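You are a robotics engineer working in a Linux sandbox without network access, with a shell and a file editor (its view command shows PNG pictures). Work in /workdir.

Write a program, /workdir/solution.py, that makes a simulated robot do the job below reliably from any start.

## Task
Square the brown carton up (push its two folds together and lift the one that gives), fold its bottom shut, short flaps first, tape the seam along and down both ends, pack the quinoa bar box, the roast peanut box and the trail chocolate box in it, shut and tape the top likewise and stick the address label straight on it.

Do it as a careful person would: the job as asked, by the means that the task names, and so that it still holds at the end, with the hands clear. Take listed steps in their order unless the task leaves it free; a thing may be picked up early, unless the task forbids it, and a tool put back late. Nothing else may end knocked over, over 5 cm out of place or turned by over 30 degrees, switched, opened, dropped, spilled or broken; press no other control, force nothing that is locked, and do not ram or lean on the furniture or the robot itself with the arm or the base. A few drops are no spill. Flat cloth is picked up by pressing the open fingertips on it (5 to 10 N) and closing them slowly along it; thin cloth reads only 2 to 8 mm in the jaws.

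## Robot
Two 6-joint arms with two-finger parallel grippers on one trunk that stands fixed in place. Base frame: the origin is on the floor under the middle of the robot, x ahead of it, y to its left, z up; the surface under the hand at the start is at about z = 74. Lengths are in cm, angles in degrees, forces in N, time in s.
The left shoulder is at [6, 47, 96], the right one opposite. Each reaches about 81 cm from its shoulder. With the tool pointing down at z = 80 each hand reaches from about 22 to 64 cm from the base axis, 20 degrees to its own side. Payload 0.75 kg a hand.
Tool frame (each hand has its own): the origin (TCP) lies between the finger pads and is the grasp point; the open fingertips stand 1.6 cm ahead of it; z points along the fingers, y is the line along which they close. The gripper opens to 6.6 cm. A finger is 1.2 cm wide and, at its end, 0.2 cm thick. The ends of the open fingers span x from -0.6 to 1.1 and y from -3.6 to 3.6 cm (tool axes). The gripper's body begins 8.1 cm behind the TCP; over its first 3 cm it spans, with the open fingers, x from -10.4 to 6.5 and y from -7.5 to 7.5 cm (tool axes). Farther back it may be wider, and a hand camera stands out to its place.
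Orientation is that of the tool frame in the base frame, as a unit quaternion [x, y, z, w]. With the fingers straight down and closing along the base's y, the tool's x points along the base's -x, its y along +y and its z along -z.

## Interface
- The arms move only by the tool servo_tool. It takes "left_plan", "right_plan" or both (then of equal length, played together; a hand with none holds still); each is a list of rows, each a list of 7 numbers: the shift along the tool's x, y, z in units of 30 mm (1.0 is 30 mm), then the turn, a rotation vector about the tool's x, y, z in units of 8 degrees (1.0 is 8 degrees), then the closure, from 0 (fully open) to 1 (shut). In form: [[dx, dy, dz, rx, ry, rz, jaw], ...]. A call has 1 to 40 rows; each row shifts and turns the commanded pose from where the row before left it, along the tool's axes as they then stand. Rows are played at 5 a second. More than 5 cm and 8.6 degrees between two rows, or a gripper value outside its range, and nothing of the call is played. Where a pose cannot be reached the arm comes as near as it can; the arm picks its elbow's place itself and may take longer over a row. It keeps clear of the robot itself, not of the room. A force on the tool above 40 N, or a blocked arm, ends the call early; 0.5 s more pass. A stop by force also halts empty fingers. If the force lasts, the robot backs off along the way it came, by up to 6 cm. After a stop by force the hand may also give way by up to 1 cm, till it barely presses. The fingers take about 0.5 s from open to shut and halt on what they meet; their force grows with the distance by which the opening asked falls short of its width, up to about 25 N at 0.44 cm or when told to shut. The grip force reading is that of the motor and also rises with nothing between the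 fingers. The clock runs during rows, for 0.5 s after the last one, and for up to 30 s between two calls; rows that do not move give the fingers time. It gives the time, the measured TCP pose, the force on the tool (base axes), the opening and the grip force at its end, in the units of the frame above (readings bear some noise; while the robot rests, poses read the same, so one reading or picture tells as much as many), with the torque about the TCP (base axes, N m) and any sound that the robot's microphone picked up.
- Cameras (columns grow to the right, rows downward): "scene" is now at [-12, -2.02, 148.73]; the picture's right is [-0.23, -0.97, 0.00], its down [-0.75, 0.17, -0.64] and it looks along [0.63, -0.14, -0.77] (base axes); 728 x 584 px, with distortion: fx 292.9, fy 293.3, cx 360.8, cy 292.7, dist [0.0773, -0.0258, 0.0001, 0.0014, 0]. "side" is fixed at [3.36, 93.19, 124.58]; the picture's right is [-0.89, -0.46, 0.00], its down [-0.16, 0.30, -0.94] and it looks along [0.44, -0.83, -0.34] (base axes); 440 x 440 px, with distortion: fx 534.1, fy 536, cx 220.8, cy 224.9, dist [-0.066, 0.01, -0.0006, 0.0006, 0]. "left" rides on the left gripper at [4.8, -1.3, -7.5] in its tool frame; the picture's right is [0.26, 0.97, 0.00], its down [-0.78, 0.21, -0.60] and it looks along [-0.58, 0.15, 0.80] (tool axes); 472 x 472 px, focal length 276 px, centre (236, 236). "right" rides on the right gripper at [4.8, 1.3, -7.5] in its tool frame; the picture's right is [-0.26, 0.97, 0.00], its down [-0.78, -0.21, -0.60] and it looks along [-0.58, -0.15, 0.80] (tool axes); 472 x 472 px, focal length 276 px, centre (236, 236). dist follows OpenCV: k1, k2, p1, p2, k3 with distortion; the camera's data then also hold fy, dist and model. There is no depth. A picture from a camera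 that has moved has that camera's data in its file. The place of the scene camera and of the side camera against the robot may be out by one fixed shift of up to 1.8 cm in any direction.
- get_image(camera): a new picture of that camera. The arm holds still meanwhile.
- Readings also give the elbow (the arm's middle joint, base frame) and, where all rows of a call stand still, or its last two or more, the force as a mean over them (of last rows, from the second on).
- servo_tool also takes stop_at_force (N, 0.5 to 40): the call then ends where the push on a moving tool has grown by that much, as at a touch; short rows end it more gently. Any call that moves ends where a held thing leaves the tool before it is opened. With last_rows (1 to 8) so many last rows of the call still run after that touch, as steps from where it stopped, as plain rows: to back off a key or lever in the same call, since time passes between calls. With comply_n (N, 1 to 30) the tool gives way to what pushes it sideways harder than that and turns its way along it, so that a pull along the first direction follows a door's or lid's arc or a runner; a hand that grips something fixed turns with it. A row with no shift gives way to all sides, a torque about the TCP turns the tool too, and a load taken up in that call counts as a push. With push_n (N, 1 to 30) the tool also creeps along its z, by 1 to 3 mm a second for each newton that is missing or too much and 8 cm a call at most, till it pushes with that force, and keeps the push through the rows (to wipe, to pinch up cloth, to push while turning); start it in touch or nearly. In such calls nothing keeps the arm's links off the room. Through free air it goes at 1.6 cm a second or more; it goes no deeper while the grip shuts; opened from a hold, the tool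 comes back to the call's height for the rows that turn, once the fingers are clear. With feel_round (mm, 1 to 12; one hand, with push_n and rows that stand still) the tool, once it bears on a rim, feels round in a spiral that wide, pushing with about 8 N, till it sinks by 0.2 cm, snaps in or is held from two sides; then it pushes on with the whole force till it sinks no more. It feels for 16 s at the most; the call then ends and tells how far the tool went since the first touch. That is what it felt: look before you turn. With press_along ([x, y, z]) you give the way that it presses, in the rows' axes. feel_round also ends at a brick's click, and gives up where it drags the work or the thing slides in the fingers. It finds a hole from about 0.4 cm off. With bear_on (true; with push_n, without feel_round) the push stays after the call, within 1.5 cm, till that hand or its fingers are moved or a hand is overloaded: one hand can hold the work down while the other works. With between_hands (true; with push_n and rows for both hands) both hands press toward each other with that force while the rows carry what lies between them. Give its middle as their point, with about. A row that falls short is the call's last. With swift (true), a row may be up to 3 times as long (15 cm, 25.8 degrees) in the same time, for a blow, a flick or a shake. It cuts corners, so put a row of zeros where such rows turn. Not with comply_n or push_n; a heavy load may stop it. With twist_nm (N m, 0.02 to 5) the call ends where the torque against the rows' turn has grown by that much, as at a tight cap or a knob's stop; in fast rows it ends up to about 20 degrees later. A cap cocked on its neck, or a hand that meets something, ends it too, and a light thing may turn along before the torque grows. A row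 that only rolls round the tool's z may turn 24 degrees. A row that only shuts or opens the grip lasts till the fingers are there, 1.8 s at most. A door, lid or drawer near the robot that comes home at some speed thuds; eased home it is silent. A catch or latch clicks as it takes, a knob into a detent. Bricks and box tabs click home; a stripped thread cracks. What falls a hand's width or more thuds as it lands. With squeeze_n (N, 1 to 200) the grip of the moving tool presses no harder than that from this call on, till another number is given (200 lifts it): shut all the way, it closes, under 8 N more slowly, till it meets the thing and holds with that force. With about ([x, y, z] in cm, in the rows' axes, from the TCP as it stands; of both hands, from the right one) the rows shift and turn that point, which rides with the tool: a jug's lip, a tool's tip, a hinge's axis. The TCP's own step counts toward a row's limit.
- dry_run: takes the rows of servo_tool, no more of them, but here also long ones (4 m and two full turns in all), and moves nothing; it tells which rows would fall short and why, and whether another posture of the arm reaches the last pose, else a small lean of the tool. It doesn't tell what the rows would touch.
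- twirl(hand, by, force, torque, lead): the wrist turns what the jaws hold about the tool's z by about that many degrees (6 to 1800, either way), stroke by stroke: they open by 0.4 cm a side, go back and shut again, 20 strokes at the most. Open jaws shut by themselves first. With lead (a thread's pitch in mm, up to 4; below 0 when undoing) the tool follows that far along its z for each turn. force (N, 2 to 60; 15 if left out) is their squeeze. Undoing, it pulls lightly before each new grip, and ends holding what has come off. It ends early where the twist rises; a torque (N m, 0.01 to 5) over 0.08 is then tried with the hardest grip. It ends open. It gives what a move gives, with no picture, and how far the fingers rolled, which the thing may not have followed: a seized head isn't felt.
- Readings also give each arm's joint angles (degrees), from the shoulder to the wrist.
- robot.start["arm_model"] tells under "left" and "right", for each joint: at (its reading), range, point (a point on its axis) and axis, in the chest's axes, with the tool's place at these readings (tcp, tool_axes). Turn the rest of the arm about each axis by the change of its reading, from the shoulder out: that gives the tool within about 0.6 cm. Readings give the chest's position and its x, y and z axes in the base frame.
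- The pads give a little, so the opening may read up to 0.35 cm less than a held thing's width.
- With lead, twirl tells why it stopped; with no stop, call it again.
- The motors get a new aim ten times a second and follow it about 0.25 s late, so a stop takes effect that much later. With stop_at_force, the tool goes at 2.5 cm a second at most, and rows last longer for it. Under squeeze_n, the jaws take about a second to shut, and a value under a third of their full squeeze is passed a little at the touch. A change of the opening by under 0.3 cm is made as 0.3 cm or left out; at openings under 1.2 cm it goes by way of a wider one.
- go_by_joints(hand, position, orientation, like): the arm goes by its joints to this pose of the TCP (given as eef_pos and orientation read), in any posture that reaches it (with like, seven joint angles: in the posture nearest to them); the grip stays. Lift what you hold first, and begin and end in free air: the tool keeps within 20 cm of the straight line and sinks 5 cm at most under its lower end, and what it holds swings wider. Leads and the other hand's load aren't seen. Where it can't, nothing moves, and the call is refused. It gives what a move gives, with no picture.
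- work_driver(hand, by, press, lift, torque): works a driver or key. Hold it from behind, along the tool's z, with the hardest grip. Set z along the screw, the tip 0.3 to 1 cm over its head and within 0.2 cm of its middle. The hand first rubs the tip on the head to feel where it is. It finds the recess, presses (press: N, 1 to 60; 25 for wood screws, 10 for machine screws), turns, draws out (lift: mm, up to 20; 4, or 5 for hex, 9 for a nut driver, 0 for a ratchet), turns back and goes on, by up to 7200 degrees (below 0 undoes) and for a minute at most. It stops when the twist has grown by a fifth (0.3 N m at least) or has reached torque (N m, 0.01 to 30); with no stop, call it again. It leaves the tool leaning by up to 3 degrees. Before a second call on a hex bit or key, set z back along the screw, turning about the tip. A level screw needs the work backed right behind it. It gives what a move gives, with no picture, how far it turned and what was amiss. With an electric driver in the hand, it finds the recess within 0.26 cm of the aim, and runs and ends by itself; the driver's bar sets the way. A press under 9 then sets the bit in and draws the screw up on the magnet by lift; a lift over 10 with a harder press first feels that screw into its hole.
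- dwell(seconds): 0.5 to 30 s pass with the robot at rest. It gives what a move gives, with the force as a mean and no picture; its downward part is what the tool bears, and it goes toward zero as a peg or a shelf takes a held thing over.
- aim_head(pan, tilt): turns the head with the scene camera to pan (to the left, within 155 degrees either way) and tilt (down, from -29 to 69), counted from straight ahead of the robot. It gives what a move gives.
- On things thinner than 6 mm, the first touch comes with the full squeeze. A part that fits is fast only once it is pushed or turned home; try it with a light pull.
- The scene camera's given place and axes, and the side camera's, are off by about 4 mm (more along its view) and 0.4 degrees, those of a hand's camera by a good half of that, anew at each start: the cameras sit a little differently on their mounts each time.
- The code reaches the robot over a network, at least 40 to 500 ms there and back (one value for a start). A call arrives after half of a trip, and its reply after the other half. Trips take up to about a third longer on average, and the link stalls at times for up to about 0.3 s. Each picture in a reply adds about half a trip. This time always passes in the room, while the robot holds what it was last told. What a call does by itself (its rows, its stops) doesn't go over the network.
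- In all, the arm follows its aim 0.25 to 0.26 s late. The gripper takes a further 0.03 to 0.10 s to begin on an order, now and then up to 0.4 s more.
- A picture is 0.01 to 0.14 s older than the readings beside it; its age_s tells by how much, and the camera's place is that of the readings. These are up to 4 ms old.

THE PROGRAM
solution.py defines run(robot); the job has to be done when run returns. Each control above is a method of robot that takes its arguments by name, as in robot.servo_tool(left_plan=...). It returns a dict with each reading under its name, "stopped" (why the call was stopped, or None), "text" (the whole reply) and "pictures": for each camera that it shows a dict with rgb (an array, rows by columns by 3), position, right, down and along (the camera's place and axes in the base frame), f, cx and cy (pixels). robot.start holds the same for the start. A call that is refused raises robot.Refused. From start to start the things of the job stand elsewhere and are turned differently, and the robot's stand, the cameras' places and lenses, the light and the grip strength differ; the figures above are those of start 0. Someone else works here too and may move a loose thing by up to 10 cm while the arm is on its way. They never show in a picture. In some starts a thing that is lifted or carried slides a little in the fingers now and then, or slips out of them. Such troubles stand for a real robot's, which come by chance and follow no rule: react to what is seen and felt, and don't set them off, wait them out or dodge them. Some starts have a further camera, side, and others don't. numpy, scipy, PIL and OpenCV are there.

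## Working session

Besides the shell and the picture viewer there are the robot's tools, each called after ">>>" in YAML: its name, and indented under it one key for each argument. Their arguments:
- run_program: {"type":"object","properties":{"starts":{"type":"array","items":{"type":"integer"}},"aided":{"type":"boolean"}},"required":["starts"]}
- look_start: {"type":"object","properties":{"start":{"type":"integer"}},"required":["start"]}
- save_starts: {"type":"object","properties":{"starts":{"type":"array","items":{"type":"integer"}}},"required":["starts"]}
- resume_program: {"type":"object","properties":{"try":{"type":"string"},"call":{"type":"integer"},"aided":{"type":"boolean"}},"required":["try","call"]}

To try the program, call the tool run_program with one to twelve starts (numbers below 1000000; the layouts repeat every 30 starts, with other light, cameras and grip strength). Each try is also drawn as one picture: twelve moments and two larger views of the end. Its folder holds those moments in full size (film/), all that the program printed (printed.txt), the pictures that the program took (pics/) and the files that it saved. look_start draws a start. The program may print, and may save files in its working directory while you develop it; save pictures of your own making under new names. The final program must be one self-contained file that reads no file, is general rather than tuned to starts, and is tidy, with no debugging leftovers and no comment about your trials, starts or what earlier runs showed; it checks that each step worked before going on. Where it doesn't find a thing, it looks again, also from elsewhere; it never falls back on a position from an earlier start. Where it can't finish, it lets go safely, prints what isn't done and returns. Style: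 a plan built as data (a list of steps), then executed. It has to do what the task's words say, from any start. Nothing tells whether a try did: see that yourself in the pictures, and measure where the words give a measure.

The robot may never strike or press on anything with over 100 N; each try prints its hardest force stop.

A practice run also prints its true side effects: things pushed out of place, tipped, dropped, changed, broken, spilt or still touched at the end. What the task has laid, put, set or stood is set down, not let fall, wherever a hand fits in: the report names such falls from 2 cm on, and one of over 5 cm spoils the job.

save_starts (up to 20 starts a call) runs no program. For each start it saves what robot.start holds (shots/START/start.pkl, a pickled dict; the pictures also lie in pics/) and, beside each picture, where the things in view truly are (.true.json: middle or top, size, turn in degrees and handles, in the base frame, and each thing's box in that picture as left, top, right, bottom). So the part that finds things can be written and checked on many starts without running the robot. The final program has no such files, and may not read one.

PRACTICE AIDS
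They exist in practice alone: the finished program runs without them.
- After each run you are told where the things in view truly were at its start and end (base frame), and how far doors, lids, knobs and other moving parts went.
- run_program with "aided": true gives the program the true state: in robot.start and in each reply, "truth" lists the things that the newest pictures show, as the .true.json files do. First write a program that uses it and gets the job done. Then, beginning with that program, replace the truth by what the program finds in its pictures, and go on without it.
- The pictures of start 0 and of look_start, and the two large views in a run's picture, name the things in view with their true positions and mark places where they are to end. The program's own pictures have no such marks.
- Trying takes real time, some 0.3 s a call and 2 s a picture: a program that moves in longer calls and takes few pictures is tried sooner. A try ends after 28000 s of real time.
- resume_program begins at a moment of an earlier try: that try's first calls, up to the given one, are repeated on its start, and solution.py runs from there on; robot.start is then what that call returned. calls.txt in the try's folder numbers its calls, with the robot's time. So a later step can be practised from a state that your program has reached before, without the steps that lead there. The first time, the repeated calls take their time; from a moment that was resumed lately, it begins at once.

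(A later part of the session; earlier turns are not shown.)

```bash
cd /workdir && cat src/35_room.py src/37_poses.py src/40_see.py
```

```text
# ---------------------------------------------------------------- things and clearance

SQUARE = np.array([[-1, -1], [1, -1], [1, 1], [-1, 1]])


class Block(namedtuple("Block", "middle yaw size")):
    """An upright cuboid."""

    @property
    def axes(self):
        return turn(Z, self.yaw)

    def corners(self):
        signs = np.array([[x, y, z] for z in (-1, 1) for x, y in SQUARE])
        return self.middle + signs * self.size / 2 @ self.axes.T

    def panels(self):
        return self.corners()[[[4, 5, 6, 7], [0, 1, 5, 4], [1, 2, 6, 5], [2, 3, 7, 6], [3, 0, 4, 7]], :]

    def distance(self, points):
        out = abs((points - self.middle) @ self.axes) - self.size / 2
        return np.linalg.norm(out.clip(0), axis=-1) + out.max(-1).clip(None, 0)


TABLETOP = Block(vec(60, 0, TABLE - 5), 0, vec(200, 300, 10))
TRUNK = Block(vec(8.3, 0, 78.5), 0, vec(20, 120, 10))


def hand_points(pose):
    """Points on the skin of a hand: fingers, rail, both cameras and the wrist."""
    points = [(0.2 + x * (0.6 + 0.2 * d), y * (pose.gap / 2 + 0.3 + 0.2 * d), TIP - d)
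              for d in np.arange(0, 9.8, 0.8) for x in (-1, 0, 1) for y in (-1, 1)]
    for xs, ys, zs in (((-2, 2), np.linspace(-7.5, 7.5, 9), (-8.1, -11.1)), ((3.5, 6.5), (-3, 0, 3), (-7.2, -10)),
                       ((-6.5, -8.5, -10.4), (-2.2, 0, 2.2), (-8.1, -13)), ((-3, 3), (-3, 3), (-14, -17, -20, -23))):
        points += [(x, y, z) for x in xs for y in ys for z in zs]
    return pose.p + np.array(points) @ pose.axes.T


def clearance(poses, blocks):
    points = np.vstack([hand_points(pose) for pose in poses])
    return min(block.distance(points).min() for block in blocks)


def reach(side, poses):
    return min(margin(side, *pose[:2]) for pose in poses)


def shifted(pose, by, gap=None):
    return Pose(pose.p + by, pose.axes, pose.gap if gap is None else gap)


def backed(pose, by, gap=None):
    return shifted(pose, -by * pose.axes[:, 2], gap)


def disc(centre, radius):
    return np.array([centre + radius * heading(angle) for angle in range(0, 360, 15)])


RED, GREEN, BLUE = (358, 17, 0.22), (105, 42, 0.15), (218, 22, 0.35)
BOXES = {"roast peanut box": (vec(7.5, 5.2, 4.0), RED), "quinoa bar box": (vec(9.0, 4.8, 3.8), GREEN),
         "trail chocolate box": (vec(10.0, 4.5, 3.0), BLUE)}
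LABEL, FEEDER = vec(11.4, 7.6, 0), vec(11.8, 12, 7.5)

# The tape gun in its own axes: from the handle toward the roller, across, and along the roller.
GUN, GUN_GRIP, ROLLER, ROLLER_RADIUS = vec(30.7, 12.5, 5.8), vec(-4.3, -1.8, -1), vec(14.15, -5.05, 0), 1.2
HANDLE = Block(vec(-8.9, -1.75, 0), 0, vec(12.9, 2.2, 3)).corners()
HUB = disc(vec(3.45, 0.87, 2.5), 3.6)
ROLL = np.r_[disc(vec(3.45, 0.87, 2.4), 5.5), disc(vec(3.45, 0.87, -2.4), 5.5)]
BAND = np.array([(u, v, w) for u, v in ((10.3, -0.6), (13.2, -6), (14.2, -6.3), (15.3, -5.3)) for w in (-2.4, 2.4)])


def feeder_of(label):
    return Block(label.middle + label.axes @ vec(2.8, 0, -FEEDER[2] / 2), label.yaw, FEEDER)


LONG, WIDE, DEEP, FLAP, CARD = 22.0, 15.0, 10.0, 7.5, 0.35


class Carton(namedtuple("Carton", "middle axes wall flaps", defaults=(90, np.zeros(8)))):
    """The carton: its axes run along the seam, across the seam and toward the bottom.

    wall is the angle between its walls, 90 when square.  flaps are the angles by which the flaps are folded in:
    two long and two short ones at the bottom, then the same at the top.
    """

    @property
    def lying(self):
        return abs(self.axes[2, 1]) > 0.7

    @property
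    def upper(self):
        """Which of the flaps are uppermost."""
        return np.repeat([self.axes[2, 2] > 0.7, self.axes[2, 2] < -0.7], 4)

    @property
    def seam(self):
        """The middle of the upper rim and the direction of the seam."""
        return self.middle + Z * DEEP / 2, wrap(yaw_of(self.axes[:, 0]) - 130, 180) + 130

    def block(self):
        yaw = yaw_of(self.axes[:, int(abs(self.axes[2, 0]) > 0.7)])
        corners = self.panels().reshape(-1, 3) @ turn(Z, yaw)
        return Block(turn(Z, yaw) @ (corners.min(0) + corners.max(0)) / 2, yaw, np.ptp(corners, axis=0))

    def holds(self, pose):
        return Pose(self.middle + self.axes @ pose.p, self.axes @ pose.axes, pose.gap, self.axes @ pose.push)

    def panels(self):
        """The corners of the outer faces of its walls and flaps."""
        long, short = X * LONG / 2, heading(self.wall) * WIDE / 2
        halves, middles = np.array([long, -long, short, -short] * 2), np.array([-short, short, long, -long] * 2)
        out, up = unit(np.cross(halves, Z)), np.repeat([Z, -Z], 4, 0)
        angles = np.reshape(self.flaps, (8, 1))
        along, normals = up * cos(angles) - out * sin(angles), out * cos(angles) + up * sin(angles)
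        centres = np.r_[middles[:4] + out[:4] * CARD, middles + up * DEEP / 2 + along * FLAP / 2 + normals * CARD]
        spans = np.stack([np.r_[halves[:4] + 0.2 * unit(halves[:4]), halves - 0.1 * unit(halves)],
                          np.r_[up[:4] * DEEP / 2, along * FLAP / 2]], 1)
        return self.middle + (centres[:, None] + SQUARE @ spans) @ self.axes.T

    def resting(self, place, lift=0.0):
        """The carton moved onto the table at a place."""
        lowest = self._replace(middle=np.zeros(3)).panels()[..., 2].min()
        return self._replace(middle=at_height(place, TABLE + lift - lowest))

    def way_to(self, place, axes):
        """Stations from here to another place and turn, clear of the table."""
        spin = turn_of(axes @ self.axes.T)
        way = [self._replace(axes=turn(spin, t) @ self.axes).resting(self.middle + (place - self.middle) * t, 1.5)
               for t in np.linspace(0, 1, 9)]
        return [self, *way, way[-1].resting(place)]


# ---------------------------------------------------------------- hand poses on the upright carton

def flap_press(side, rim, yaw, short, astride=False):
    """How a hand folds the flap on its side: gives its pose as a function of the flap's angle.

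    Astride, the upper fingertip folds, and the lower one ends on the wall, where it can brace the carton.
    """
    out = heading(yaw if short else yaw - 90) * (1 if side == "left" else -1)
    half, moment, levers = (LONG / 2, 22, [6, 4.2, 3.6]) if short else (WIDE / 2, 30, [6, 4.6, 4.6])
    pitches = [15, 32, 45, 68] if short else [22, 53, 51, 51] if astride else [22, 31, 38, 38]

    def press(skew, flip, angle, share=1.0, off=0.0, radius=None, brace=0.0):
        up, normal = Z * cos(angle) - out * sin(angle), out * cos(angle) + Z * sin(angle)
        pitch, lever = np.interp(angle, [0, 50, 90, 145], pitches), np.interp(angle, [30, 100, 135], levers)
        axes, lower = frame(heading(yaw_of(-out) + skew, pitch), x=-Z), heading(yaw_of(-out), pitch + 90)
        if astride:
            axes = turn(lower, -skew) @ frame(heading(yaw_of(-out), pitch), y=flip * lower)
        tip = rim + out * half + up * (radius or lever) + normal * (CARD + off + 0.6 * abs(axes[:, 0] @ normal))
        push = (normal + Z * (0 if radius else 0.3 * max(cos(angle), 0))) * share * moment / lever + out * brace * moment / levers[0]
        return tip_pose(tip + astride * lower * OPEN / 2, axes, OPEN if short or astride else 0.0, -push)

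    def room(style):
        stages = [(0, 0, 3), (0, 0, 0, 3), (25,), (50, 0, 2.5), (50,), (90,)] + [(145,)] * short
        return min(reach(side, [press(*style, *stage) for stage in stages]), 7) - abs(style[0]) / 15

    return partial(press, *max(product((0,) if short else range(0, 50, 5), (1, -1)), key=room))


def flap_pinch(side, rim, yaw, angle, flip, along=0.0, skew=0.0):
    """A hand pinching the edge of the long flap on one side."""
    out = heading(yaw - 90 if side == "left" else yaw + 90)
    up = Z * cos(angle) - out * sin(angle)
    return Pose(rim + out * (WIDE + CARD) / 2 + heading(yaw) * along + up * (FLAP - 2.2),
                frame(-up, x=flip * heading(yaw)) @ turn(Y, skew), 0.0)


def straddle(rim, yaw, up=0.0, force=0.0):
    """The left hand with a fingertip on each long flap."""
    return tip_pose(rim + heading(yaw) * 4 + Z * (0.75 + up), frame(heading(yaw + 180, 55), x=-Z), OPEN, -Z * force)


def steady(rim, yaw, up=0.0, force=0.0):
    """The left hand on the left flap, out of the tape gun's way."""
    poses = [tip_pose(rim + heading(yaw - 90) * 5.8 + heading(yaw) + Z * (0.8 + up), frame(heading(yaw + 90 + skew, 45), x=-Z), 0.0, -Z * force)
             for skew in (45, 35, 25, 15, 0)]
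    return poses[max([0] + [k for k, pose in enumerate(poses) if reach("left", [shifted(pose, Z * (4 - up))]) > 6])]


def label_grip(label, skew, up=0.0, gap=0.0):
    """The left hand pinching a label's near edge, lifted along the arc of peeling."""
    tip = label.middle + label.axes @ vec(1.2 - LABEL[0] / 2 + min(up, 6.5) ** 2 / 21, 1.5 * sin(skew), 0.3 + up)
    return tip_pose(tip, label.axes @ turn(Y, 17 + min(up, 4) * 2.5) @ frame(heading(-skew), y=-Z), gap)


# ---------------------------------------------------------------- fitting models to pictures

def sample(image, pixels):
    if not pixels.size:
        return np.zeros(pixels.shape[:-1] + image.shape[2:])
    flat = pixels.reshape(-1, pixels.shape[-2], 2).astype(np.float32)
    return cv2.remap(image, flat, None, cv2.INTER_LINEAR).reshape(pixels.shape[:-1] + image.shape[2:])


def blur(image, sigma):
    return cv2.GaussianBlur(image.astype(np.float32), (0, 0), sigma)


def ramp(value, width):
    return np.clip(value / width + 0.5, 0, 1)


def climb(score, x, steps, halvings=3):
    """The nearest summit of a score, sought one coordinate at a time."""
    best = score(x)
    for scale in 0.5 ** np.arange(halvings + 1):
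        for _ in range(8):
            before = best
            for step in np.diag(steps)[np.flatnonzero(steps)] * scale:
                for trial in (x + step, x - step):
                    if (value := score(trial)) > best:
                        best, x = value, trial
                        break
            if best == before:
                break
    return best, x


def edge_field(rgb):
    """Each pixel's edge, as two harmonics of its direction; dense texture counts for little."""
    light = np.log(blur(rgb, 0.6) + 12)
    light = np.dstack([light.mean(2), 2 * (light[..., 0] - light[..., 1]), light[..., 1] - light[..., 2]])
    slope = cv2.Scharr(light, -1, 1, 0) + 1j * cv2.Scharr(light, -1, 0, 1)
    tensor = ((slope / 32) ** 2).sum(2) + 1e-12
    strength, direction = np.sqrt(abs(tensor)), tensor / abs(tensor)
    strength = strength / (blur(strength, 1.5) + 0.02)
    return np.dstack([part(strength * direction ** k) for k in (1, 2) for part in (np.real, np.imag)])


def visible_edges(view, panels):
    """Points on the edges of parallelograms that the view can see, and the harmonics of each point's edge.

    A panel that is seen edge-on counts for less, since its edges fall together.
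    """
    sides = np.roll(panels, -1, 1) - panels
    shares = (np.arange(8) + 0.5)[:, None] / 8
    points = (panels[:, :, None] + sides[:, :, None] * shares).reshape(-1, 3)
    steps = np.repeat(sides.reshape(-1, 3), len(shares), 0) / len(shares)
    to_local = np.linalg.inv(np.stack([sides[:, 0], sides[:, 1], unit(np.cross(sides[:, 0], sides[:, 1]))], 1))
    ends, eye = (points - panels[:, :1]) @ to_local, (view.origin - panels[:, :1]) @ to_local
    hits = ends + (eye - ends) * (ends[..., 2:] / (ends[..., 2:] - eye[..., 2:]))
    hidden = ((ends[..., 2] * np.sign(eye[..., 2]) < -0.45) & (abs(hits[..., :2] - 0.5) < 0.5).all(2)).any(0)
    seen = ~hidden & view.holds(points)
    facing = abs(eye[:, 0, 2]) / np.linalg.norm(view.origin - panels[:, 0], axis=1)
    points, steps = points[seen], (steps * np.repeat(np.interp(facing, [0, 0.2], [0.3, 1]), 4 * len(shares))[:, None])[seen]
    across = (view.project(points + steps / 2) - view.project(points - steps / 2)) @ [1j, -1]
    direction = (across / abs(across)) ** 2
    return points, np.stack([part(abs(across) * direction ** k) / 2 for k in (1, 2) for part in (np.real, np.imag)], 1)


def edge_score(view, field, panels, doubt):
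    points, harmonics = visible_edges(view, panels)
    return (sample(field, view.project(points)) * harmonics).sum() - doubt * 2 * np.hypot(*harmonics.T[:2]).sum()


def fit_carton(view, guesses, radius, turns, front):
    """The carton that best explains the view's edges, and the share of its edges seen.

    It is sought round some guesses, on a table whose front edge is given.
    """
    field = edge_field(view.rgb)
    coarse, fine = 2.5 * (blur(field, 2) - blur(field, 7)), 1.4 * (blur(field, 0.8) - blur(field, 5))
    shifts = np.array([(x, y, 0) for x, y in product(np.arange(-radius, radius + 1), repeat=2) if np.hypot(x, y) <= radius])
    leads = []
    for guess, angle in product(guesses, turns):
        guess = guess._replace(axes=turn(Z, angle) @ guess.axes).resting(guess.middle)
        points, harmonics = visible_edges(view, guess.panels())
        scores = (sample(coarse, view.project(points + shifts[:, None])) * harmonics).sum((1, 2))
        scores[abs(guess.middle[0] + shifts[:, 0] - front - 15) > 15] = 0
        leads.append((scores.max() - 0.3 * np.hypot(*harmonics.T[:2]).sum(), guess.resting(guess.middle + shifts[scores.argmax()])))

    def refine(lead):
        def carton(x):
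            return Carton(None, turn(Z, x[2]) @ lead.axes, x[3], x[4:]).resting(x)

        def score(x, scale=fine):
            surprise = abs(x[3] - lead.wall) * (not lead.lying) + np.minimum(abs(x[4:] - lead.flaps), 60).sum() / 8
            return edge_score(view, scale, carton(x).panels(), 0.2) - surprise - 1e3 * (x[3] < 1)

        loose = lead.upper & (lead.flaps < 90)
        steps = np.r_[0.4, 0.4, 2, 2, 0 * loose]
        x = climb(partial(score, scale=coarse), np.r_[lead.middle[:2], 0, lead.wall, lead.flaps], steps, 0)[1]
        for _ in range(2):
            x = climb(score, x, steps / 2, 1)[1]
            x = max((x + angle * np.r_[lead.axes[:2, 0] * pivot * sin(1), 0, 1, np.zeros(8)]
                     for pivot in (-WIDE / 2, WIDE / 2) for angle in range(-14, 15)), key=score)
            for k in 4 + np.flatnonzero(loose):
                x = max((np.r_[x[:k], angle, x[k + 1:]] for angle in (x[k], *range(-72, 91, 3))), key=score)
        best, x = climb(score, x, np.r_[steps[:4] / 2, 2 * loose], 2)
        return best, carton(x)

    best, found = max((refine(lead) for _, lead in sorted(leads, key=lambda lead: -lead[0])[:max(3, radius // 4)]), key=lambda fit: fit[0])
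    return found, 0.2 / (1 - best / edge_score(view, fine, found.panels(), 0))


def colours(rgb):
    """Hue, saturation and brightness."""
    return cv2.split(cv2.cvtColor(blur(rgb, 0.5) / 255, cv2.COLOR_RGB2HSV))


def tinted(rgb, tint):
    """How surely each pixel has a tint, given as hue, spread of the hue and least saturation."""
    hue, saturation, brightness = colours(rgb)
    return ramp(tint[1] - abs(wrap(hue - tint[0])), 5) * ramp(saturation - tint[2], 0.1) * ramp(saturation * brightness - 0.11, 0.04)


def patches(view, mask, height, count=4):
    """Where the largest patches of a mask lie, if they are at a given height."""
    _, _, stats, centres = cv2.connectedComponentsWithStats(mask.astype(np.uint8))
    largest = [k for k in 1 + np.argsort(-stats[1:, 4])[:count] if stats[k, 4] > 25]
    return [view.on_plane(centres[k], height)[0] for k in largest]


def within(view, block):
    """Mask of the pixels that look into a block."""
    mask = np.zeros(view.rgb.shape[:2], np.uint8)
    return cv2.fillConvexPoly(mask, cv2.convexHull(view.project(block.corners()).astype(np.int32)), 1) > 0


def cover(view, sums, points):
    """The integral of an image over the outline of a convex body, in square cm; sums is the image summed along its rows."""
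    a = cv2.convexHull(view.project(points).astype(np.float32))[:, 0]
    b, top, height = np.roll(a, -1, 0), a[:, 1].min(), np.ptp(a[:, 1])
    rows = top + height * (np.arange(40) + 0.5) / 40
    shares = (rows[:, None] - a[:, 1]) / (b[:, 1] - a[:, 1] + 1e-9)
    columns, crossed = (a[:, 0] + shares * (b - a)[:, 0] - 0.5).clip(0, sums.shape[1] - 1), abs(shares - 0.5) <= 0.5
    left, right = np.where(crossed, columns, np.inf).min(1), np.where(crossed, columns, 0).max(1)
    pixel = (points.mean(0) - view.origin) @ view.axes[:, 2] / view.matrix[0, 0]
    return (sample(sums, np.c_[right, rows]) - sample(sums, np.c_[left, rows])).mean() * height * pixel ** 2


def best_fit(score, guesses, step=0.8):
    """The best block that can be had by sliding and turning one of the guesses, with its score."""
    def refine(guess):
        def moved(x):
            return guess._replace(middle=guess.middle + guess.axes @ at_height(x, 0), yaw=guess.yaw + x[2])

        best, x = climb(lambda x: score(moved(x)), np.zeros(3), step * vec(1, 1, 8), 4)
        return best, moved(x)

    return max(map(refine, sorted(guesses, key=score)[-8:]), key=lambda fit: fit[0], default=(0.0, None))


def find_corner(view):
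    """The table's near left corner, where its pale top ends."""
    xs, ys = np.arange(20, 62, 0.25), np.arange(-10, 50, 0.25)
    pale = sample(blur(view.rgb[..., 2], 0.8), view.project(np.stack(np.meshgrid(xs, ys, TABLE, indexing="ij"), -1)[:, :, 0]))
    front = np.median(np.gradient(pale, axis=0)[:90, :110], 1).argmax()
    return vec(xs[front], ys[100 + np.median(np.gradient(pale, axis=1)[front + 4:, 100:], 0).argmin()], TABLE)


def edge_length(view, spot):
    """Gives a function that tells how many cm of some panels' edges are seen, for things about as far away as a spot."""
    pixel, field = np.linalg.norm(spot - view.origin) / view.matrix[0, 0], edge_field(view.rgb)
    sigma = max(0.2 / pixel, 1)
    field = blur(field, sigma) - blur(field, 6 * sigma)
    return lambda panels: pixel * edge_score(view, field, panels, 0.1 / sigma)


def fit_box(view, name, region):
    """A small box, found by its colour within a region of the picture; None if it is not there."""
    size, tint = BOXES[name]
    colour, (_, saturation, brightness) = tinted(view.rgb, tint) * region, colours(view.rgb)
    glare = ramp(0.2 - saturation, 0.08) * ramp(brightness - 0.6, 0.1) * region
    spots = patches(view, colour > 0.5, TABLE + 2)
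    if not spots:
        return None
    sums, edges = np.cumsum(np.maximum(2 * colour, 1.3 * glare) - 1, 1), edge_length(view, spots[0])
    guesses = [Block(at_height(spot + ahead * unit(spot - view.origin), TABLE + size[way][2] / 2), yaw, size[way])
               for spot, ahead, way, yaw in product(spots, (0, 3), ([0, 1, 2], [0, 2, 1], [1, 2, 0]), range(0, 180, 20))]
    best, box = best_fit(lambda box: cover(view, sums, box.corners()) + 2 * edges(box.panels()) - 5 * (box.size[2] > size[2]), guesses)
    return box if best > 25 and cover(view, np.cumsum(colour, 1), box.corners()) > 4 else None


def fit_label(view, region):
    """The white label on its dark feeder, or None."""
    _, saturation, brightness = colours(view.rgb)
    white, dark = ramp(0.2 - saturation, 0.06) * ramp(brightness - 0.65, 0.1), ramp(0.55 - brightness, 0.1)
    spots = patches(view, (blur(white, 2) > 0.5) & region, TABLE + FEEDER[2], 6)
    if not spots:
        return None
    whites, darks, edges = np.cumsum(white - 0.5, 1), np.cumsum(dark, 1), edge_length(view, spots[0])

    def score(label):
        corners = label.corners()
        border = cover(view, darks, feeder_of(label).corners()) - cover(view, darks, corners)
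        return cover(view, whites, corners) + border / 8 + 2 * edges(corners[None, 4:])

    best, label = best_fit(score, [Block(spot - back * heading(yaw), yaw, LABEL) for spot, back, yaw in product(spots, (0, 2), range(-60, 61, 10))])
    return label if best > 42 else None


def fit_gun(view, region):
    """The tape gun lying on the table with its red hub up, or None."""
    red = tinted(view.rgb, RED) * region
    sums = np.cumsum(red - 0.5, 1)
    guesses = [Block(at_height(spot - turn(Z, yaw) @ HUB.mean(0), TABLE + GUN[2] / 2), yaw, GUN)
               for spot in patches(view, red > 0.5, TABLE + GUN[2]) for yaw in range(-180, 180, 8)]
    best, gun = best_fit(lambda gun: sum(cover(view, sums, gun.middle + part @ gun.axes.T) for part in (HUB, HANDLE)), guesses, 0.4)
    return gun if best > 24 else None


def fit_held_gun(view, middle, axes):
    """Where the gun truly is in the hand, near where it is thought to be: its middle, its axes and how well it was seen."""
    _, saturation, brightness = colours(view.rgb)
    known = np.maximum(ramp(brightness - 0.55, 0.1), ramp(saturation - 0.4, 0.1) * ramp(brightness - 0.15, 0.05)).astype(np.float32)
    red = tinted(view.rgb, RED)

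    def contrast(image, sigma):
        return np.cumsum(known * (image - blur(image * known, sigma) / (blur(known, sigma) + 1e-3)), 1)

    def placed(x):
        turned = axes @ turn(np.r_[0, x[3:]])
        return middle + axes @ (GUN_GRIP + x[:3]) - turned @ GUN_GRIP, turned

    def score(x):
        place, turned = placed(x)
        return sum(cover(view, sums, place + part @ turned.T) for part, sums in parts) - ((x / vec(1.5, 0.6, 0.6, 12, 4)) ** 2).sum()

    x = np.zeros(5)
    for sigma, step in ((9, 1.0), (3, 0.25)):
        vivid, reds = contrast(2 * saturation.clip(0.3), sigma), contrast(red, sigma)
        parts = (ROLL, vivid), (BAND, 2 * vivid), (HUB, reds)
        x = max((x + vec(0, 0, 0, pivot * step, 0) for pivot in range(-9, 19, 3)), key=score)
        best, x = climb(score, x, step * vec(0.6, 0.6, 0.6, 2, 2), 3)
    return *placed(x), best


def taped(view, spots, across):
    """Whether tape lies at each of some spots on the seam's line: it differs in colour from the card on both sides."""
    saturation = colours(view.rgb)[1]
    card_left, left, right, card_right = sample(saturation, view.project(spots + vec(-4, -1.3, 1.3, 4)[:, None, None] * across))
    return (abs(left + right - card_left - card_right) > 0.15) & view.holds(spots)


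def printed_on(view, patch):
    """Whether a flat patch shows black print."""
    grid = np.array([(x, y, 0) for x, y in product(np.linspace(-0.35, 0.35, 24), repeat=2)])
    red = sample(blur(view.rgb[..., 0], 0.5), view.project(patch.middle + grid * patch.size @ patch.axes.T))
    return np.percentile(red, 8) < 0.87 * np.percentile(red, 85)
```

```bash
cd /workdir && sed -n 1,400p src/50_job.py
```

```text
# ---------------------------------------------------------------- the job

SURVEY = np.array([[0, -20, 152, 80, 38, -42], [18, -42, 152, -4, 26, 60], [58, -36, 162, -90, 30, 38],
                   [78, -4, 134, -62, 64, 96], [64, 0, 98, -20, 72, 70], [54, -16, 104, 4, 60, 72],
                   [50, -2, 106, 12, 56, 34], [50, 22, 60, -40, 74, -18]], float)
DOWN = frame(-Z, y=Y)
LYING = np.column_stack([-Y, Z, -X])
AJAR = 12       # least angle of the carton's walls at which a fingertip gets under the fold
SQUARED = 72    # least angle of its walls once it has been squared up
LEEWAY = 2.0    # how far beside the lying carton the fingertips come down
END = LONG / 2 + CARD
TAPE_SPOTS = np.array([(-END, -2.8), (-END, -1), *[(along, 0.4) for along in range(-10, 11, 2)], (END, -1), (END, -2.8)])

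# Where the carton stands for each kind of work: how far in from the table's edge, and its y, for a near and for a far table.
SPOTS = {"folding": ((12, 12), (-13, -8.5)), "taping": ((9.5, 9.5), (-14.5, -12)),
         "rolling": ((11, 11), (-9, -8)), "packing": ((7.5, 6.5), (-1.5, 2.5))}


class Job:
    def __init__(self, robot):
        self.robot, self.body = robot, Body(robot)
        self.left, self.right = self.body.arms
        self.head = np.zeros(6)     # error of the scene camera
        self.corner = None          # near left corner of the table
        self.things = {}            # Blocks of what stands on the table, by name
        self.carton = None          # the carton as last seen
        self.hoped = []             # where it may have been taken since
        self.flaps = np.zeros(8)    # the angles at which its flaps should rest
        self.home = None            # where the tape gun belongs
        self.gun_hold = None        # the gun's axes in the hand
        self.put_back = {}          # for each hand that carries something, how to set it down again
        self.attempt = 0

    # ------------------------------------------------------------ looking

    def look(self, arm=None):
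        name = "scene" if arm is None else arm.side
        view = View(self.robot.get_image(camera=name)["pictures"][name], arm)
        return view.correct(self.head) if arm is None else view.correct(arm.mount, arm.zero)

    def seek(self, name, fit):
        """Find a thing with the scene camera; failing that, look again, and then from above with each hand."""
        for arm in (None, None, *self.body.arms):
            if arm is not None:
                self.body.go(arm, *self.route(arm, Pose(MIRROR[arm.side] @ vec(30, -26, 110), DOWN, OPEN)))
            found = fit(self.look(arm))
            if arm is not None:
                self.withdraw(arm)
            if found is not None:
                return found
        raise Trouble(f"the {name} was not found")

    def on_table(self, view):
        return within(view, Block(self.corner + vec(21, -55, 2), 0, vec(42, 110, 4)))

    def find_box(self, name):
        """Look for one box; the others are noted where they show."""
        def fit(view):
            region = self.on_table(view) & ~within(view, self.things["gun"])
            boxes = {other: fit_box(view, other, region) for other in BOXES if other == name or other in self.things}
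            self.things.update({other: box for other, box in boxes.items() if box is not None})
            return boxes[name]

        return self.seek(name, fit)

    def find_gun(self):
        self.things["gun"] = self.seek("tape gun", lambda view: fit_gun(view, self.on_table(view)))
        return self.things["gun"]

    def label_in(self, view):
        return fit_label(view, within(view, Block(self.corner + vec(26, -30, FEEDER[2]), 0, vec(30, 36, 0))))

    def find_label(self):
        label = self.seek("address label", self.label_in)
        self.things["label"], self.things["feeder"] = label, feeder_of(label)
        return label

    def find_carton(self):
        guesses = [guess._replace(wall=wall, flaps=self.flaps) for guess in [self.carton] + self.hoped
                   for wall in ((2, 14, 24, 40, 60, 78, 90) if guess.lying and guess.wall < SQUARED else (guess.wall,))]

        def fit(view):
            fits = []
            for radius, spin, enough in ((12, 24, 0.42), (24, 72, 0.34)):
                fits.append(fit_carton(view, guesses, radius, range(-spin, spin + 1, 4), self.corner[0]))
                found, seen = max(fits, key=lambda fit: fit[1])
                if seen > (enough if view.arm is None else 0.48):
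                    return found
            return None

        self.carton, self.hoped, self.body.stirred = self.seek("carton", fit), [], False
        self.things["carton"] = self.carton._replace(flaps=self.flaps).block()
        return self.carton

    def find_flat(self, beyond=0.0):
        """Find the lying carton; gives a spot at or beyond its left fold, the direction to the other fold and the angle of its walls."""
        carton = self.find_carton()
        along, half = carton.axes[:, 0], (LONG + WIDE * cos(carton.wall)) / 2
        return at_height(carton.middle - along * (half + beyond), TABLE), yaw_of(along), carton.wall

    def find_seam(self):
        """Find the upright carton, unless it has just been seen."""
        if not (self.find_carton() if self.body.stirred else self.carton).upper.any():
            raise Trouble("the carton is not upright")
        return self.carton.seam

    def glance(self, view):
        """Follow a slight shift of the shut carton while the hands are over it; tells whether it is still there."""
        found, seen = fit_carton(view, [self.carton._replace(flaps=np.where(self.carton.upper, 90, self.flaps))], 2, (-4, 0, 4), self.corner[0])
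        if seen > 0.3:
            self.carton = found
        return seen > 0.3

    def take_stock(self):
        self.corner = find_corner(self.look())
        gun = self.find_gun()
        self.home = gun._replace(yaw=gun.yaw + np.clip(16 - self.gun_skew(gun), 0, 23))
        self.carton = Carton(self.corner + vec(17, -62, 0), LYING, 2)
        self.find_carton()
        self.find_label()
        for name in BOXES:
            self.find_box(name)

    # ------------------------------------------------------------ moving about

    def retreat(self):
        """After a trouble: ease off, come clear, set down what is still held and withdraw."""
        body = self.body
        body.relax()
        body.move({arm: [arm.pose] for arm in body.arms}, free=False)
        loaded = [arm for arm in self.put_back if arm.opening > 1]
        for arm in body.arms:
            if arm not in loaded:
                arm.lever, gap = Z * TIP, max(arm.gap, 2.0)
                clear = [shifted(backed(arm.pose, back), Z * back / 6, gap) for back in (3, 6)]
                body.go(arm, Pose(gap=gap), Pose(), *[pose for pose in clear if reach(arm.side, [pose]) > 0], free=False)
                self.withdraw(arm)
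        chores, self.put_back = [self.put_back[arm] for arm in loaded], {}
        for chore in chores:
            chore()

    def withdraw(self, *arms):
        """Lift the hands and take them out of the scene camera's way."""
        arms = arms or self.body.arms
        rests = {arm: Pose(MIRROR[arm.side] @ vec(30, -44 if arm is self.left else -62, 104), DOWN, OPEN) for arm in arms}
        arms = [arm for arm in arms if np.linalg.norm(arm.pose.p - rests[arm].p) > 3]
        if arms:
            self.body.move({arm: self.route(arm, rests[arm]) for arm in arms})

    def route(self, arm, pose, over=None):
        """Waypoints to a pose by way of a safe height."""
        over = self.ceiling() if over is None else over
        stops = [arm.pose, self.raised(arm, arm.pose, over), self.raised(arm, pose, over), pose]
        return [point for a, b in zip(stops, stops[1:]) for point in arm.leg(a, b)]

    def ceiling(self):
        return max([TABLE + 8] + [block.corners()[:, 2].max() for block in self.things.values()]) + 3

    @staticmethod
    def raised(arm, pose, over):
        """The pose lifted till the hand is above a height; drawn in or tipped down if that is out of reach."""
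        inward = unit(at_height(MIRROR[arm.side] @ SHOULDER - pose.p, 0))
        pivot = unit(np.cross(Z, pose.axes[:, 2]) + 1e-6)
        for tilt, pull in sorted(np.ndindex(5, 13), key=lambda change: 4 * change[0] + change[1]):
            high = Pose(pose.p + inward * pull, turn(pivot, 10 * tilt) @ pose.axes, pose.gap)
            high = shifted(high, Z * max(0.0, over - hand_points(high)[:, 2].min()))
            if reach(arm.side, [high]) > min(reach(arm.side, [pose]) - 1, 0):
                return high
        return pose

    def others(self, *names):
        return [block for name, block in self.things.items() if name not in names]

    def calibrate(self):
        self.robot.aim_head(pan=-12, tilt=47)
        self.withdraw()
        views = [self.look()]
        for k in range(len(SURVEY)):
            self.body.fly({arm: Pose(*forward(arm.side, SURVEY[(k + lead) % len(SURVEY)]), OPEN)
                           for arm, lead in ((self.left, 4), (self.right, 0))})
            views += [self.look(arm) for arm in self.body.arms]
        errors, agreeing, _ = solve_errors(views)
        if agreeing < 300:
            raise Trouble("the cameras do not agree")
        for arm, row in zip(self.body.arms, errors):
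            arm.mount, arm.zero = row[:6], row[6:]
        self.head = errors[2, :6]
        self.withdraw()

    # ------------------------------------------------------------ the small boxes

    def grip_for(self, name, pitches=(0, 12, -12, 24, -24)):
        """The most upright pose in which the left hand can take a box across its width, or None."""
        box = self.things[name]
        for pitch in pitches:
            for yaw in (wrap(box.yaw + 45, 180) - 45, wrap(box.yaw + 45, 180) + 135):
                grip = Pose(at_height(box.middle, box.middle[2] + box.size[2] / 2),
                            frame(heading(yaw, 90 - pitch), y=heading(yaw + 90)), OPEN)
                poses = [grip, backed(grip, 3), backed(grip, 6)]
                if reach("left", poses) > 3 and clearance(poses, self.others(name)) > 0.7:
                    return grip
        return None

    def slide_box(self, name, goal):
        """Draw a box over the table with two fingertips on its top."""
        box, options = self.things[name], []
        whole = at_height(goal - box.middle, 0)
        top = at_height(box.middle, TABLE + box.size[2]) - unit(whole) * 0.5
        for arm, way, yaw, lean in product(self.body.arms, (whole, 0.6 * whole), (box.yaw + 90, box.yaw - 90), (0, 15, -15, 30, -30, 42, -42)):
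            pose = tip_pose(top, frame(heading(yaw, 90 - lean), y=heading(yaw + 90)), 4.0)
            poses = [pose, backed(pose, 4), backed(pose, 8), shifted(pose, way), shifted(pose, way + 4 * Z)]
            room = min(clearance(poses, self.others(name) + [TABLETOP]), 2) * 8 + min(reach(arm.side, poses) - 3, 0) * 20
            options.append((room - abs(lean) / 10 - 2 * np.linalg.norm(whole - way), arm, way, pose))
        _, arm, way, pose = max(options, key=lambda option: option[0])
        self.body.go(arm, *self.route(arm, backed(pose, 8)), backed(pose, 2))
        self.body.go(arm, shifted(pose, -0.45 * Z), step=0.6)
        self.body.go(arm, shifted(pose, way * (1 + 0.6 / np.linalg.norm(way)) - 0.45 * Z), step=1.0, free=False)
        self.body.go(arm, shifted(arm.pose, Z), backed(arm.pose, 5), step=1.5, free=False)
        self.withdraw(arm)

    def take_box(self, name, *pitches):
        """Grip a box with the left hand and lift it a little."""
        arm = self.left
        for _ in range(6):
            self.find_box(name)
            grip = self.grip_for(name, *pitches)
            if grip is None:
                self.slide_box(name, self.open_spot(name, *pitches))
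                continue
            self.body.go(arm, *self.route(arm, backed(grip, 6)))
            view, box = self.look(arm), self.things[name]
            self.things[name] = box = fit_box(view, name, within(view, box._replace(size=box.size + vec(4, 4, 0)))) or box
            grip = self.grip_for(name, *pitches) or grip
            self.body.go(arm, backed(grip, 3.5), grip, step=1.0)
            self.body.go(arm, Pose(gap=0.0), squeeze_n=12)
            if abs(arm.opening - box.size[1]) < 0.6:
                self.put_back[arm] = partial(self.set_down, grip)
                self.body.go(arm, backed(grip, 4, 0.0), step=1.2, free=False)
                return grip
            self.body.go(arm, Pose(gap=OPEN), Pose(), backed(grip, 6), free=False)
            self.withdraw(arm)
        raise Trouble(f"the {name} could not be picked up")

    def set_down(self, pose):
        """Stand the box in the left hand on the table."""
        arm = self.left
        self.body.go(arm, *self.route(arm, shifted(pose, 2 * Z, 0.0), self.ceiling() + 2))
        self.body.go(arm, pose._replace(gap=0.0), step=0.6)
        self.put_back.pop(arm, None)
        self.body.go(arm, Pose(gap=OPEN), free=False)
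        self.body.go(arm, backed(pose, 5, OPEN))
        self.withdraw(arm)

    def open_spot(self, name, *pitches):
        """The nearest free place to which a box can be slid so that the left hand can take it."""
        box = self.things[name]
        spots = [box.middle + far * heading(yaw) for far in (4, 6, 8, 11, 14, 18) for yaw in (135, 160, 110, 180, 90, 60, 0, -135)]
        try:
            for spot in spots:
                way = np.linspace(box.corners(), box.corners() + spot - box.middle, 6)[1:].reshape(-1, 3)
                self.things[name] = box._replace(middle=spot - 1.5 * unit(spot - box.middle))
                safe = spot[0] > self.corner[0] + 4.5 and spot[1] < self.corner[1] - 4.5
                if safe and min(b.distance(way).min() for b in self.others(name)) > 0.3 and self.grip_for(name, *pitches):
                    return spot
        finally:
            self.things[name] = box
        raise Trouble(f"the {name} is out of reach")

    def set_aside(self, name, ahead, inset):
        """Clear the work area: put a box by the table's left edge."""
        grip, arm, box = self.take_box(name), self.left, self.things[name]
        spin = turn(Z, wrap(-90 - yaw_of(np.cross(grip.axes[:, 1], Z))))
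        middle = at_height(self.corner + vec(ahead, -inset, 0), box.middle[2])
        self.set_down(Pose(middle + spin @ (grip.p - box.middle), spin @ grip.axes))
        if np.linalg.norm(self.find_box(name).middle - middle) > 5:
            raise Trouble(f"the {name} is still in the way")

    def pack(self, name, along, floor):
        """Set a box down crosswise in the carton, so far along the seam and so high above the table."""
        body, arm = self.body, self.left
        rim, yaw = self.find_seam()
        if self.attempt and self.is_packed(name):
            return
        place = at_height(rim + heading(yaw) * along + heading(yaw + 90) * 1.3, TABLE + floor)
        over = Pose(at_height(place, rim[2] + 4), frame(heading(yaw + 90, 78), y=heading(yaw + 180)), 0.0)
        if reach("left", [over]) < 0:
            raise Trouble("the carton stands too far from the left hand")
        self.take_box(name, (12,))
        box = self.things[name]
        down = over._replace(p=place + Z * box.size[2])
        body.go(arm, *self.route(arm, over, self.ceiling() + 1))
        body.go(arm, shifted(down, 3 * Z), step=1.2)
        body.go(arm, shifted(down, 0.2 * Z), step=0.6, free=False)
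        del self.things[name], self.put_back[arm]
        body.go(arm, Pose(gap=box.size[1] + 0.6), Pose(), free=False)
        body.go(arm, shifted(down, 3 * Z, arm.gap), over._replace(gap=arm.gap), step=1.5, free=False)
        if not self.is_packed(name):
            raise Trouble(f"the {name} is not in the carton")

    def is_packed(self, name):
        """Look into the carton from above with the left hand."""
        arm, (rim, yaw) = self.left, self.carton.seam
        over = Pose(rim + 5 * Z + 1.3 * heading(yaw + 90), frame(heading(yaw + 90, 78), y=heading(yaw + 180)), arm.gap)
        if np.linalg.norm(arm.pose.p - over.p) > 5:
            self.body.go(arm, *self.route(arm, over))
        view = self.look(arm)
        self.withdraw(arm)
        contents = Block(at_height(rim, TABLE + 4), yaw, vec(LONG, WIDE, 8))
        packed = cover(view, np.cumsum(tinted(view.rgb, BOXES[name][1]), 1), contents.corners()) > 8
        if packed:
            self.things.pop(name, None)
        return packed

    # ------------------------------------------------------------ squaring the carton

    def flat_spot(self):
        return vec(self.corner[0] + 8, min(self.corner[1] - 32, -2), TABLE)

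    def draw_flat(self):
        """Slide the flat carton to where both hands reach its folds."""
        body, goal = self.body, self.flat_spot()

        def press(arm, fold, yaw, up=0.0, push=np.zeros(3)):
            axes, gap = (frame(heading(-82, 45), x=-Z), 0.0) if arm is self.left else (frame(-Z, y=-heading(yaw)), OPEN)
            return tip_pose(fold + heading(yaw) * spots[arm] + Z * (1.2 + up), axes, gap, push)

        for _ in range(5):
            fold, yaw, angle = self.find_flat()
            if angle > AJAR or np.linalg.norm(fold - goal) < 2.5 and abs(yaw + 90) < 6:
                return
            spots = {self.left: 2, self.right: 29}
            if reach("left", [press(self.left, fold, yaw, up) for up in (0, 5)]) < 2 or clearance([press(self.left, fold, yaw)], self.others("carton")) < 1:
                spots = {self.right: 19}
            self.hoped = [Carton(goal - Y * (LONG + WIDE) / 2, LYING, 2)]
            body.move({arm: self.route(arm, press(arm, fold, yaw, 2)) for arm in spots})
            body.move({arm: [press(arm, fold, yaw), press(arm, fold, yaw, 0, -6 * Z)] for arm in spots}, step=0.6)
            body.insist({arm: [press(arm, fold + (goal - fold) * t, yaw - (yaw + 90) * t, 0, -6 * Z) for t in (0.3, 0.7, 1, 1)] for arm in spots},
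                        normal=Z, step=1.5, swing=3)
            body.relax()
            body.move({arm: [press(arm, goal, -90), press(arm, goal, -90, 5)] for arm in spots}, step=1.5, free=False)
            self.withdraw()
        raise Trouble("the flat carton could not be moved into place")

    def meet_folds(self, stop, lift, along):
        """Bring the hands down beside the two folds; the right one slides the carton up to the left one."""
        beside = {self.left: shifted(stop, -0.1 * along), self.right: shifted(lift, 2 * LEEWAY * along)}
        self.body.move({arm: self.route(arm, shifted(pose, 2 * Z)) for arm, pose in beside.items()})
        self.body.move({arm: [beside[arm], beside[arm]._replace(push=pose.push * Z), pose._replace(push=pose.push * Z), pose]
                        for arm, pose in zip(beside, (stop, lift))}, step=0.55)

    def open_flat(self):
        """Push the folds together and lift the right one.  Sliding on the table sets each fingertip's edge on its crease."""
        body, left, right = self.body, self.left, self.right
        fold, yaw, angle = self.find_flat(LEEWAY)
        along = heading(yaw)
        if angle > AJAR:
            return

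        def stop(force):
            return tip_pose(fold - 0.1 * along + 0.2 * Z, frame(heading(yaw, 45), y=-Z), 0.0, force * along - 4 * Z)

        def lift(angle, force, down=0.0):
            return tip_pose(fold + along * (LONG + 0.3 + WIDE * cos(angle)) + Z * WIDE * sin(angle),
                            frame(heading(yaw + 180, 45), x=-Z), OPEN, -along * force - Z * down)

        def play(*stages):
            body.move({left: [stop(force) for _, force in stages], right: [lift(*stage) for stage in stages]}, step=0.7, free=False)

        self.meet_folds(stop(8), lift(max(angle, 2), 9, 3), along)
        play((10, 9), (16, 16), (24, 20))
        play((32, 12), (40, 8), (58, 6))
        body.wait(6)
        play((45, 4), (30, 0))
        body.move({left: [shifted(stop(0), Z - 3 * along)], right: [shifted(lift(25, 0), 3 * along)]}, step=1.0, free=False)
        self.withdraw()

    def square_up(self):
        """Raise the right fold well past square and hold it there, so that the tube stays square."""
        body, left, right = self.body, self.left, self.right
        fold, yaw, start = self.find_flat(LEEWAY)
        along = heading(yaw)
        if start < AJAR:
            raise Trouble("the carton has not opened")

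        def stop(force):
            return tip_pose(fold - 0.3 * along + 0.55 * Z, frame(heading(yaw, 45), x=-Z), OPEN, force * (along - 0.6 * Z))

        def lift(angle, force=0.0, down=0.0):
            """One finger's pad bears on the fold and the other fingertip on the upper wall."""
            axes, slope = frame(heading(yaw + 180, 74), y=-along), max(angle, 74)
            corner = fold + along * (LONG + CARD * sin(angle) + WIDE * cos(angle)) + Z * (2 * CARD + WIDE * sin(angle))
            pad = corner - OPEN * cos(74) * (Z + along * cos(slope) / sin(slope))
            return tip_pose(pad + axes[:, 1] * OPEN / 2, axes, OPEN, -along * force - Z * down)

        self.meet_folds(stop(4), shifted(lift(start), 0.3 * Z), along)
        rise = [(angle, 5, max(angle - 55, 0) / 4) for angle in range(int(start) + 8, 81, 8)] + [(86, 3, 16)]
        body.move({left: [stop(4)], right: [lift(*stage) for stage in rise]}, step=1.0, free=False)
        body.wait(4)
        body.go(left, shifted(stop(0), Z - 5 * along), shifted(stop(0), 12 * Z - 16 * along), free=False)
```

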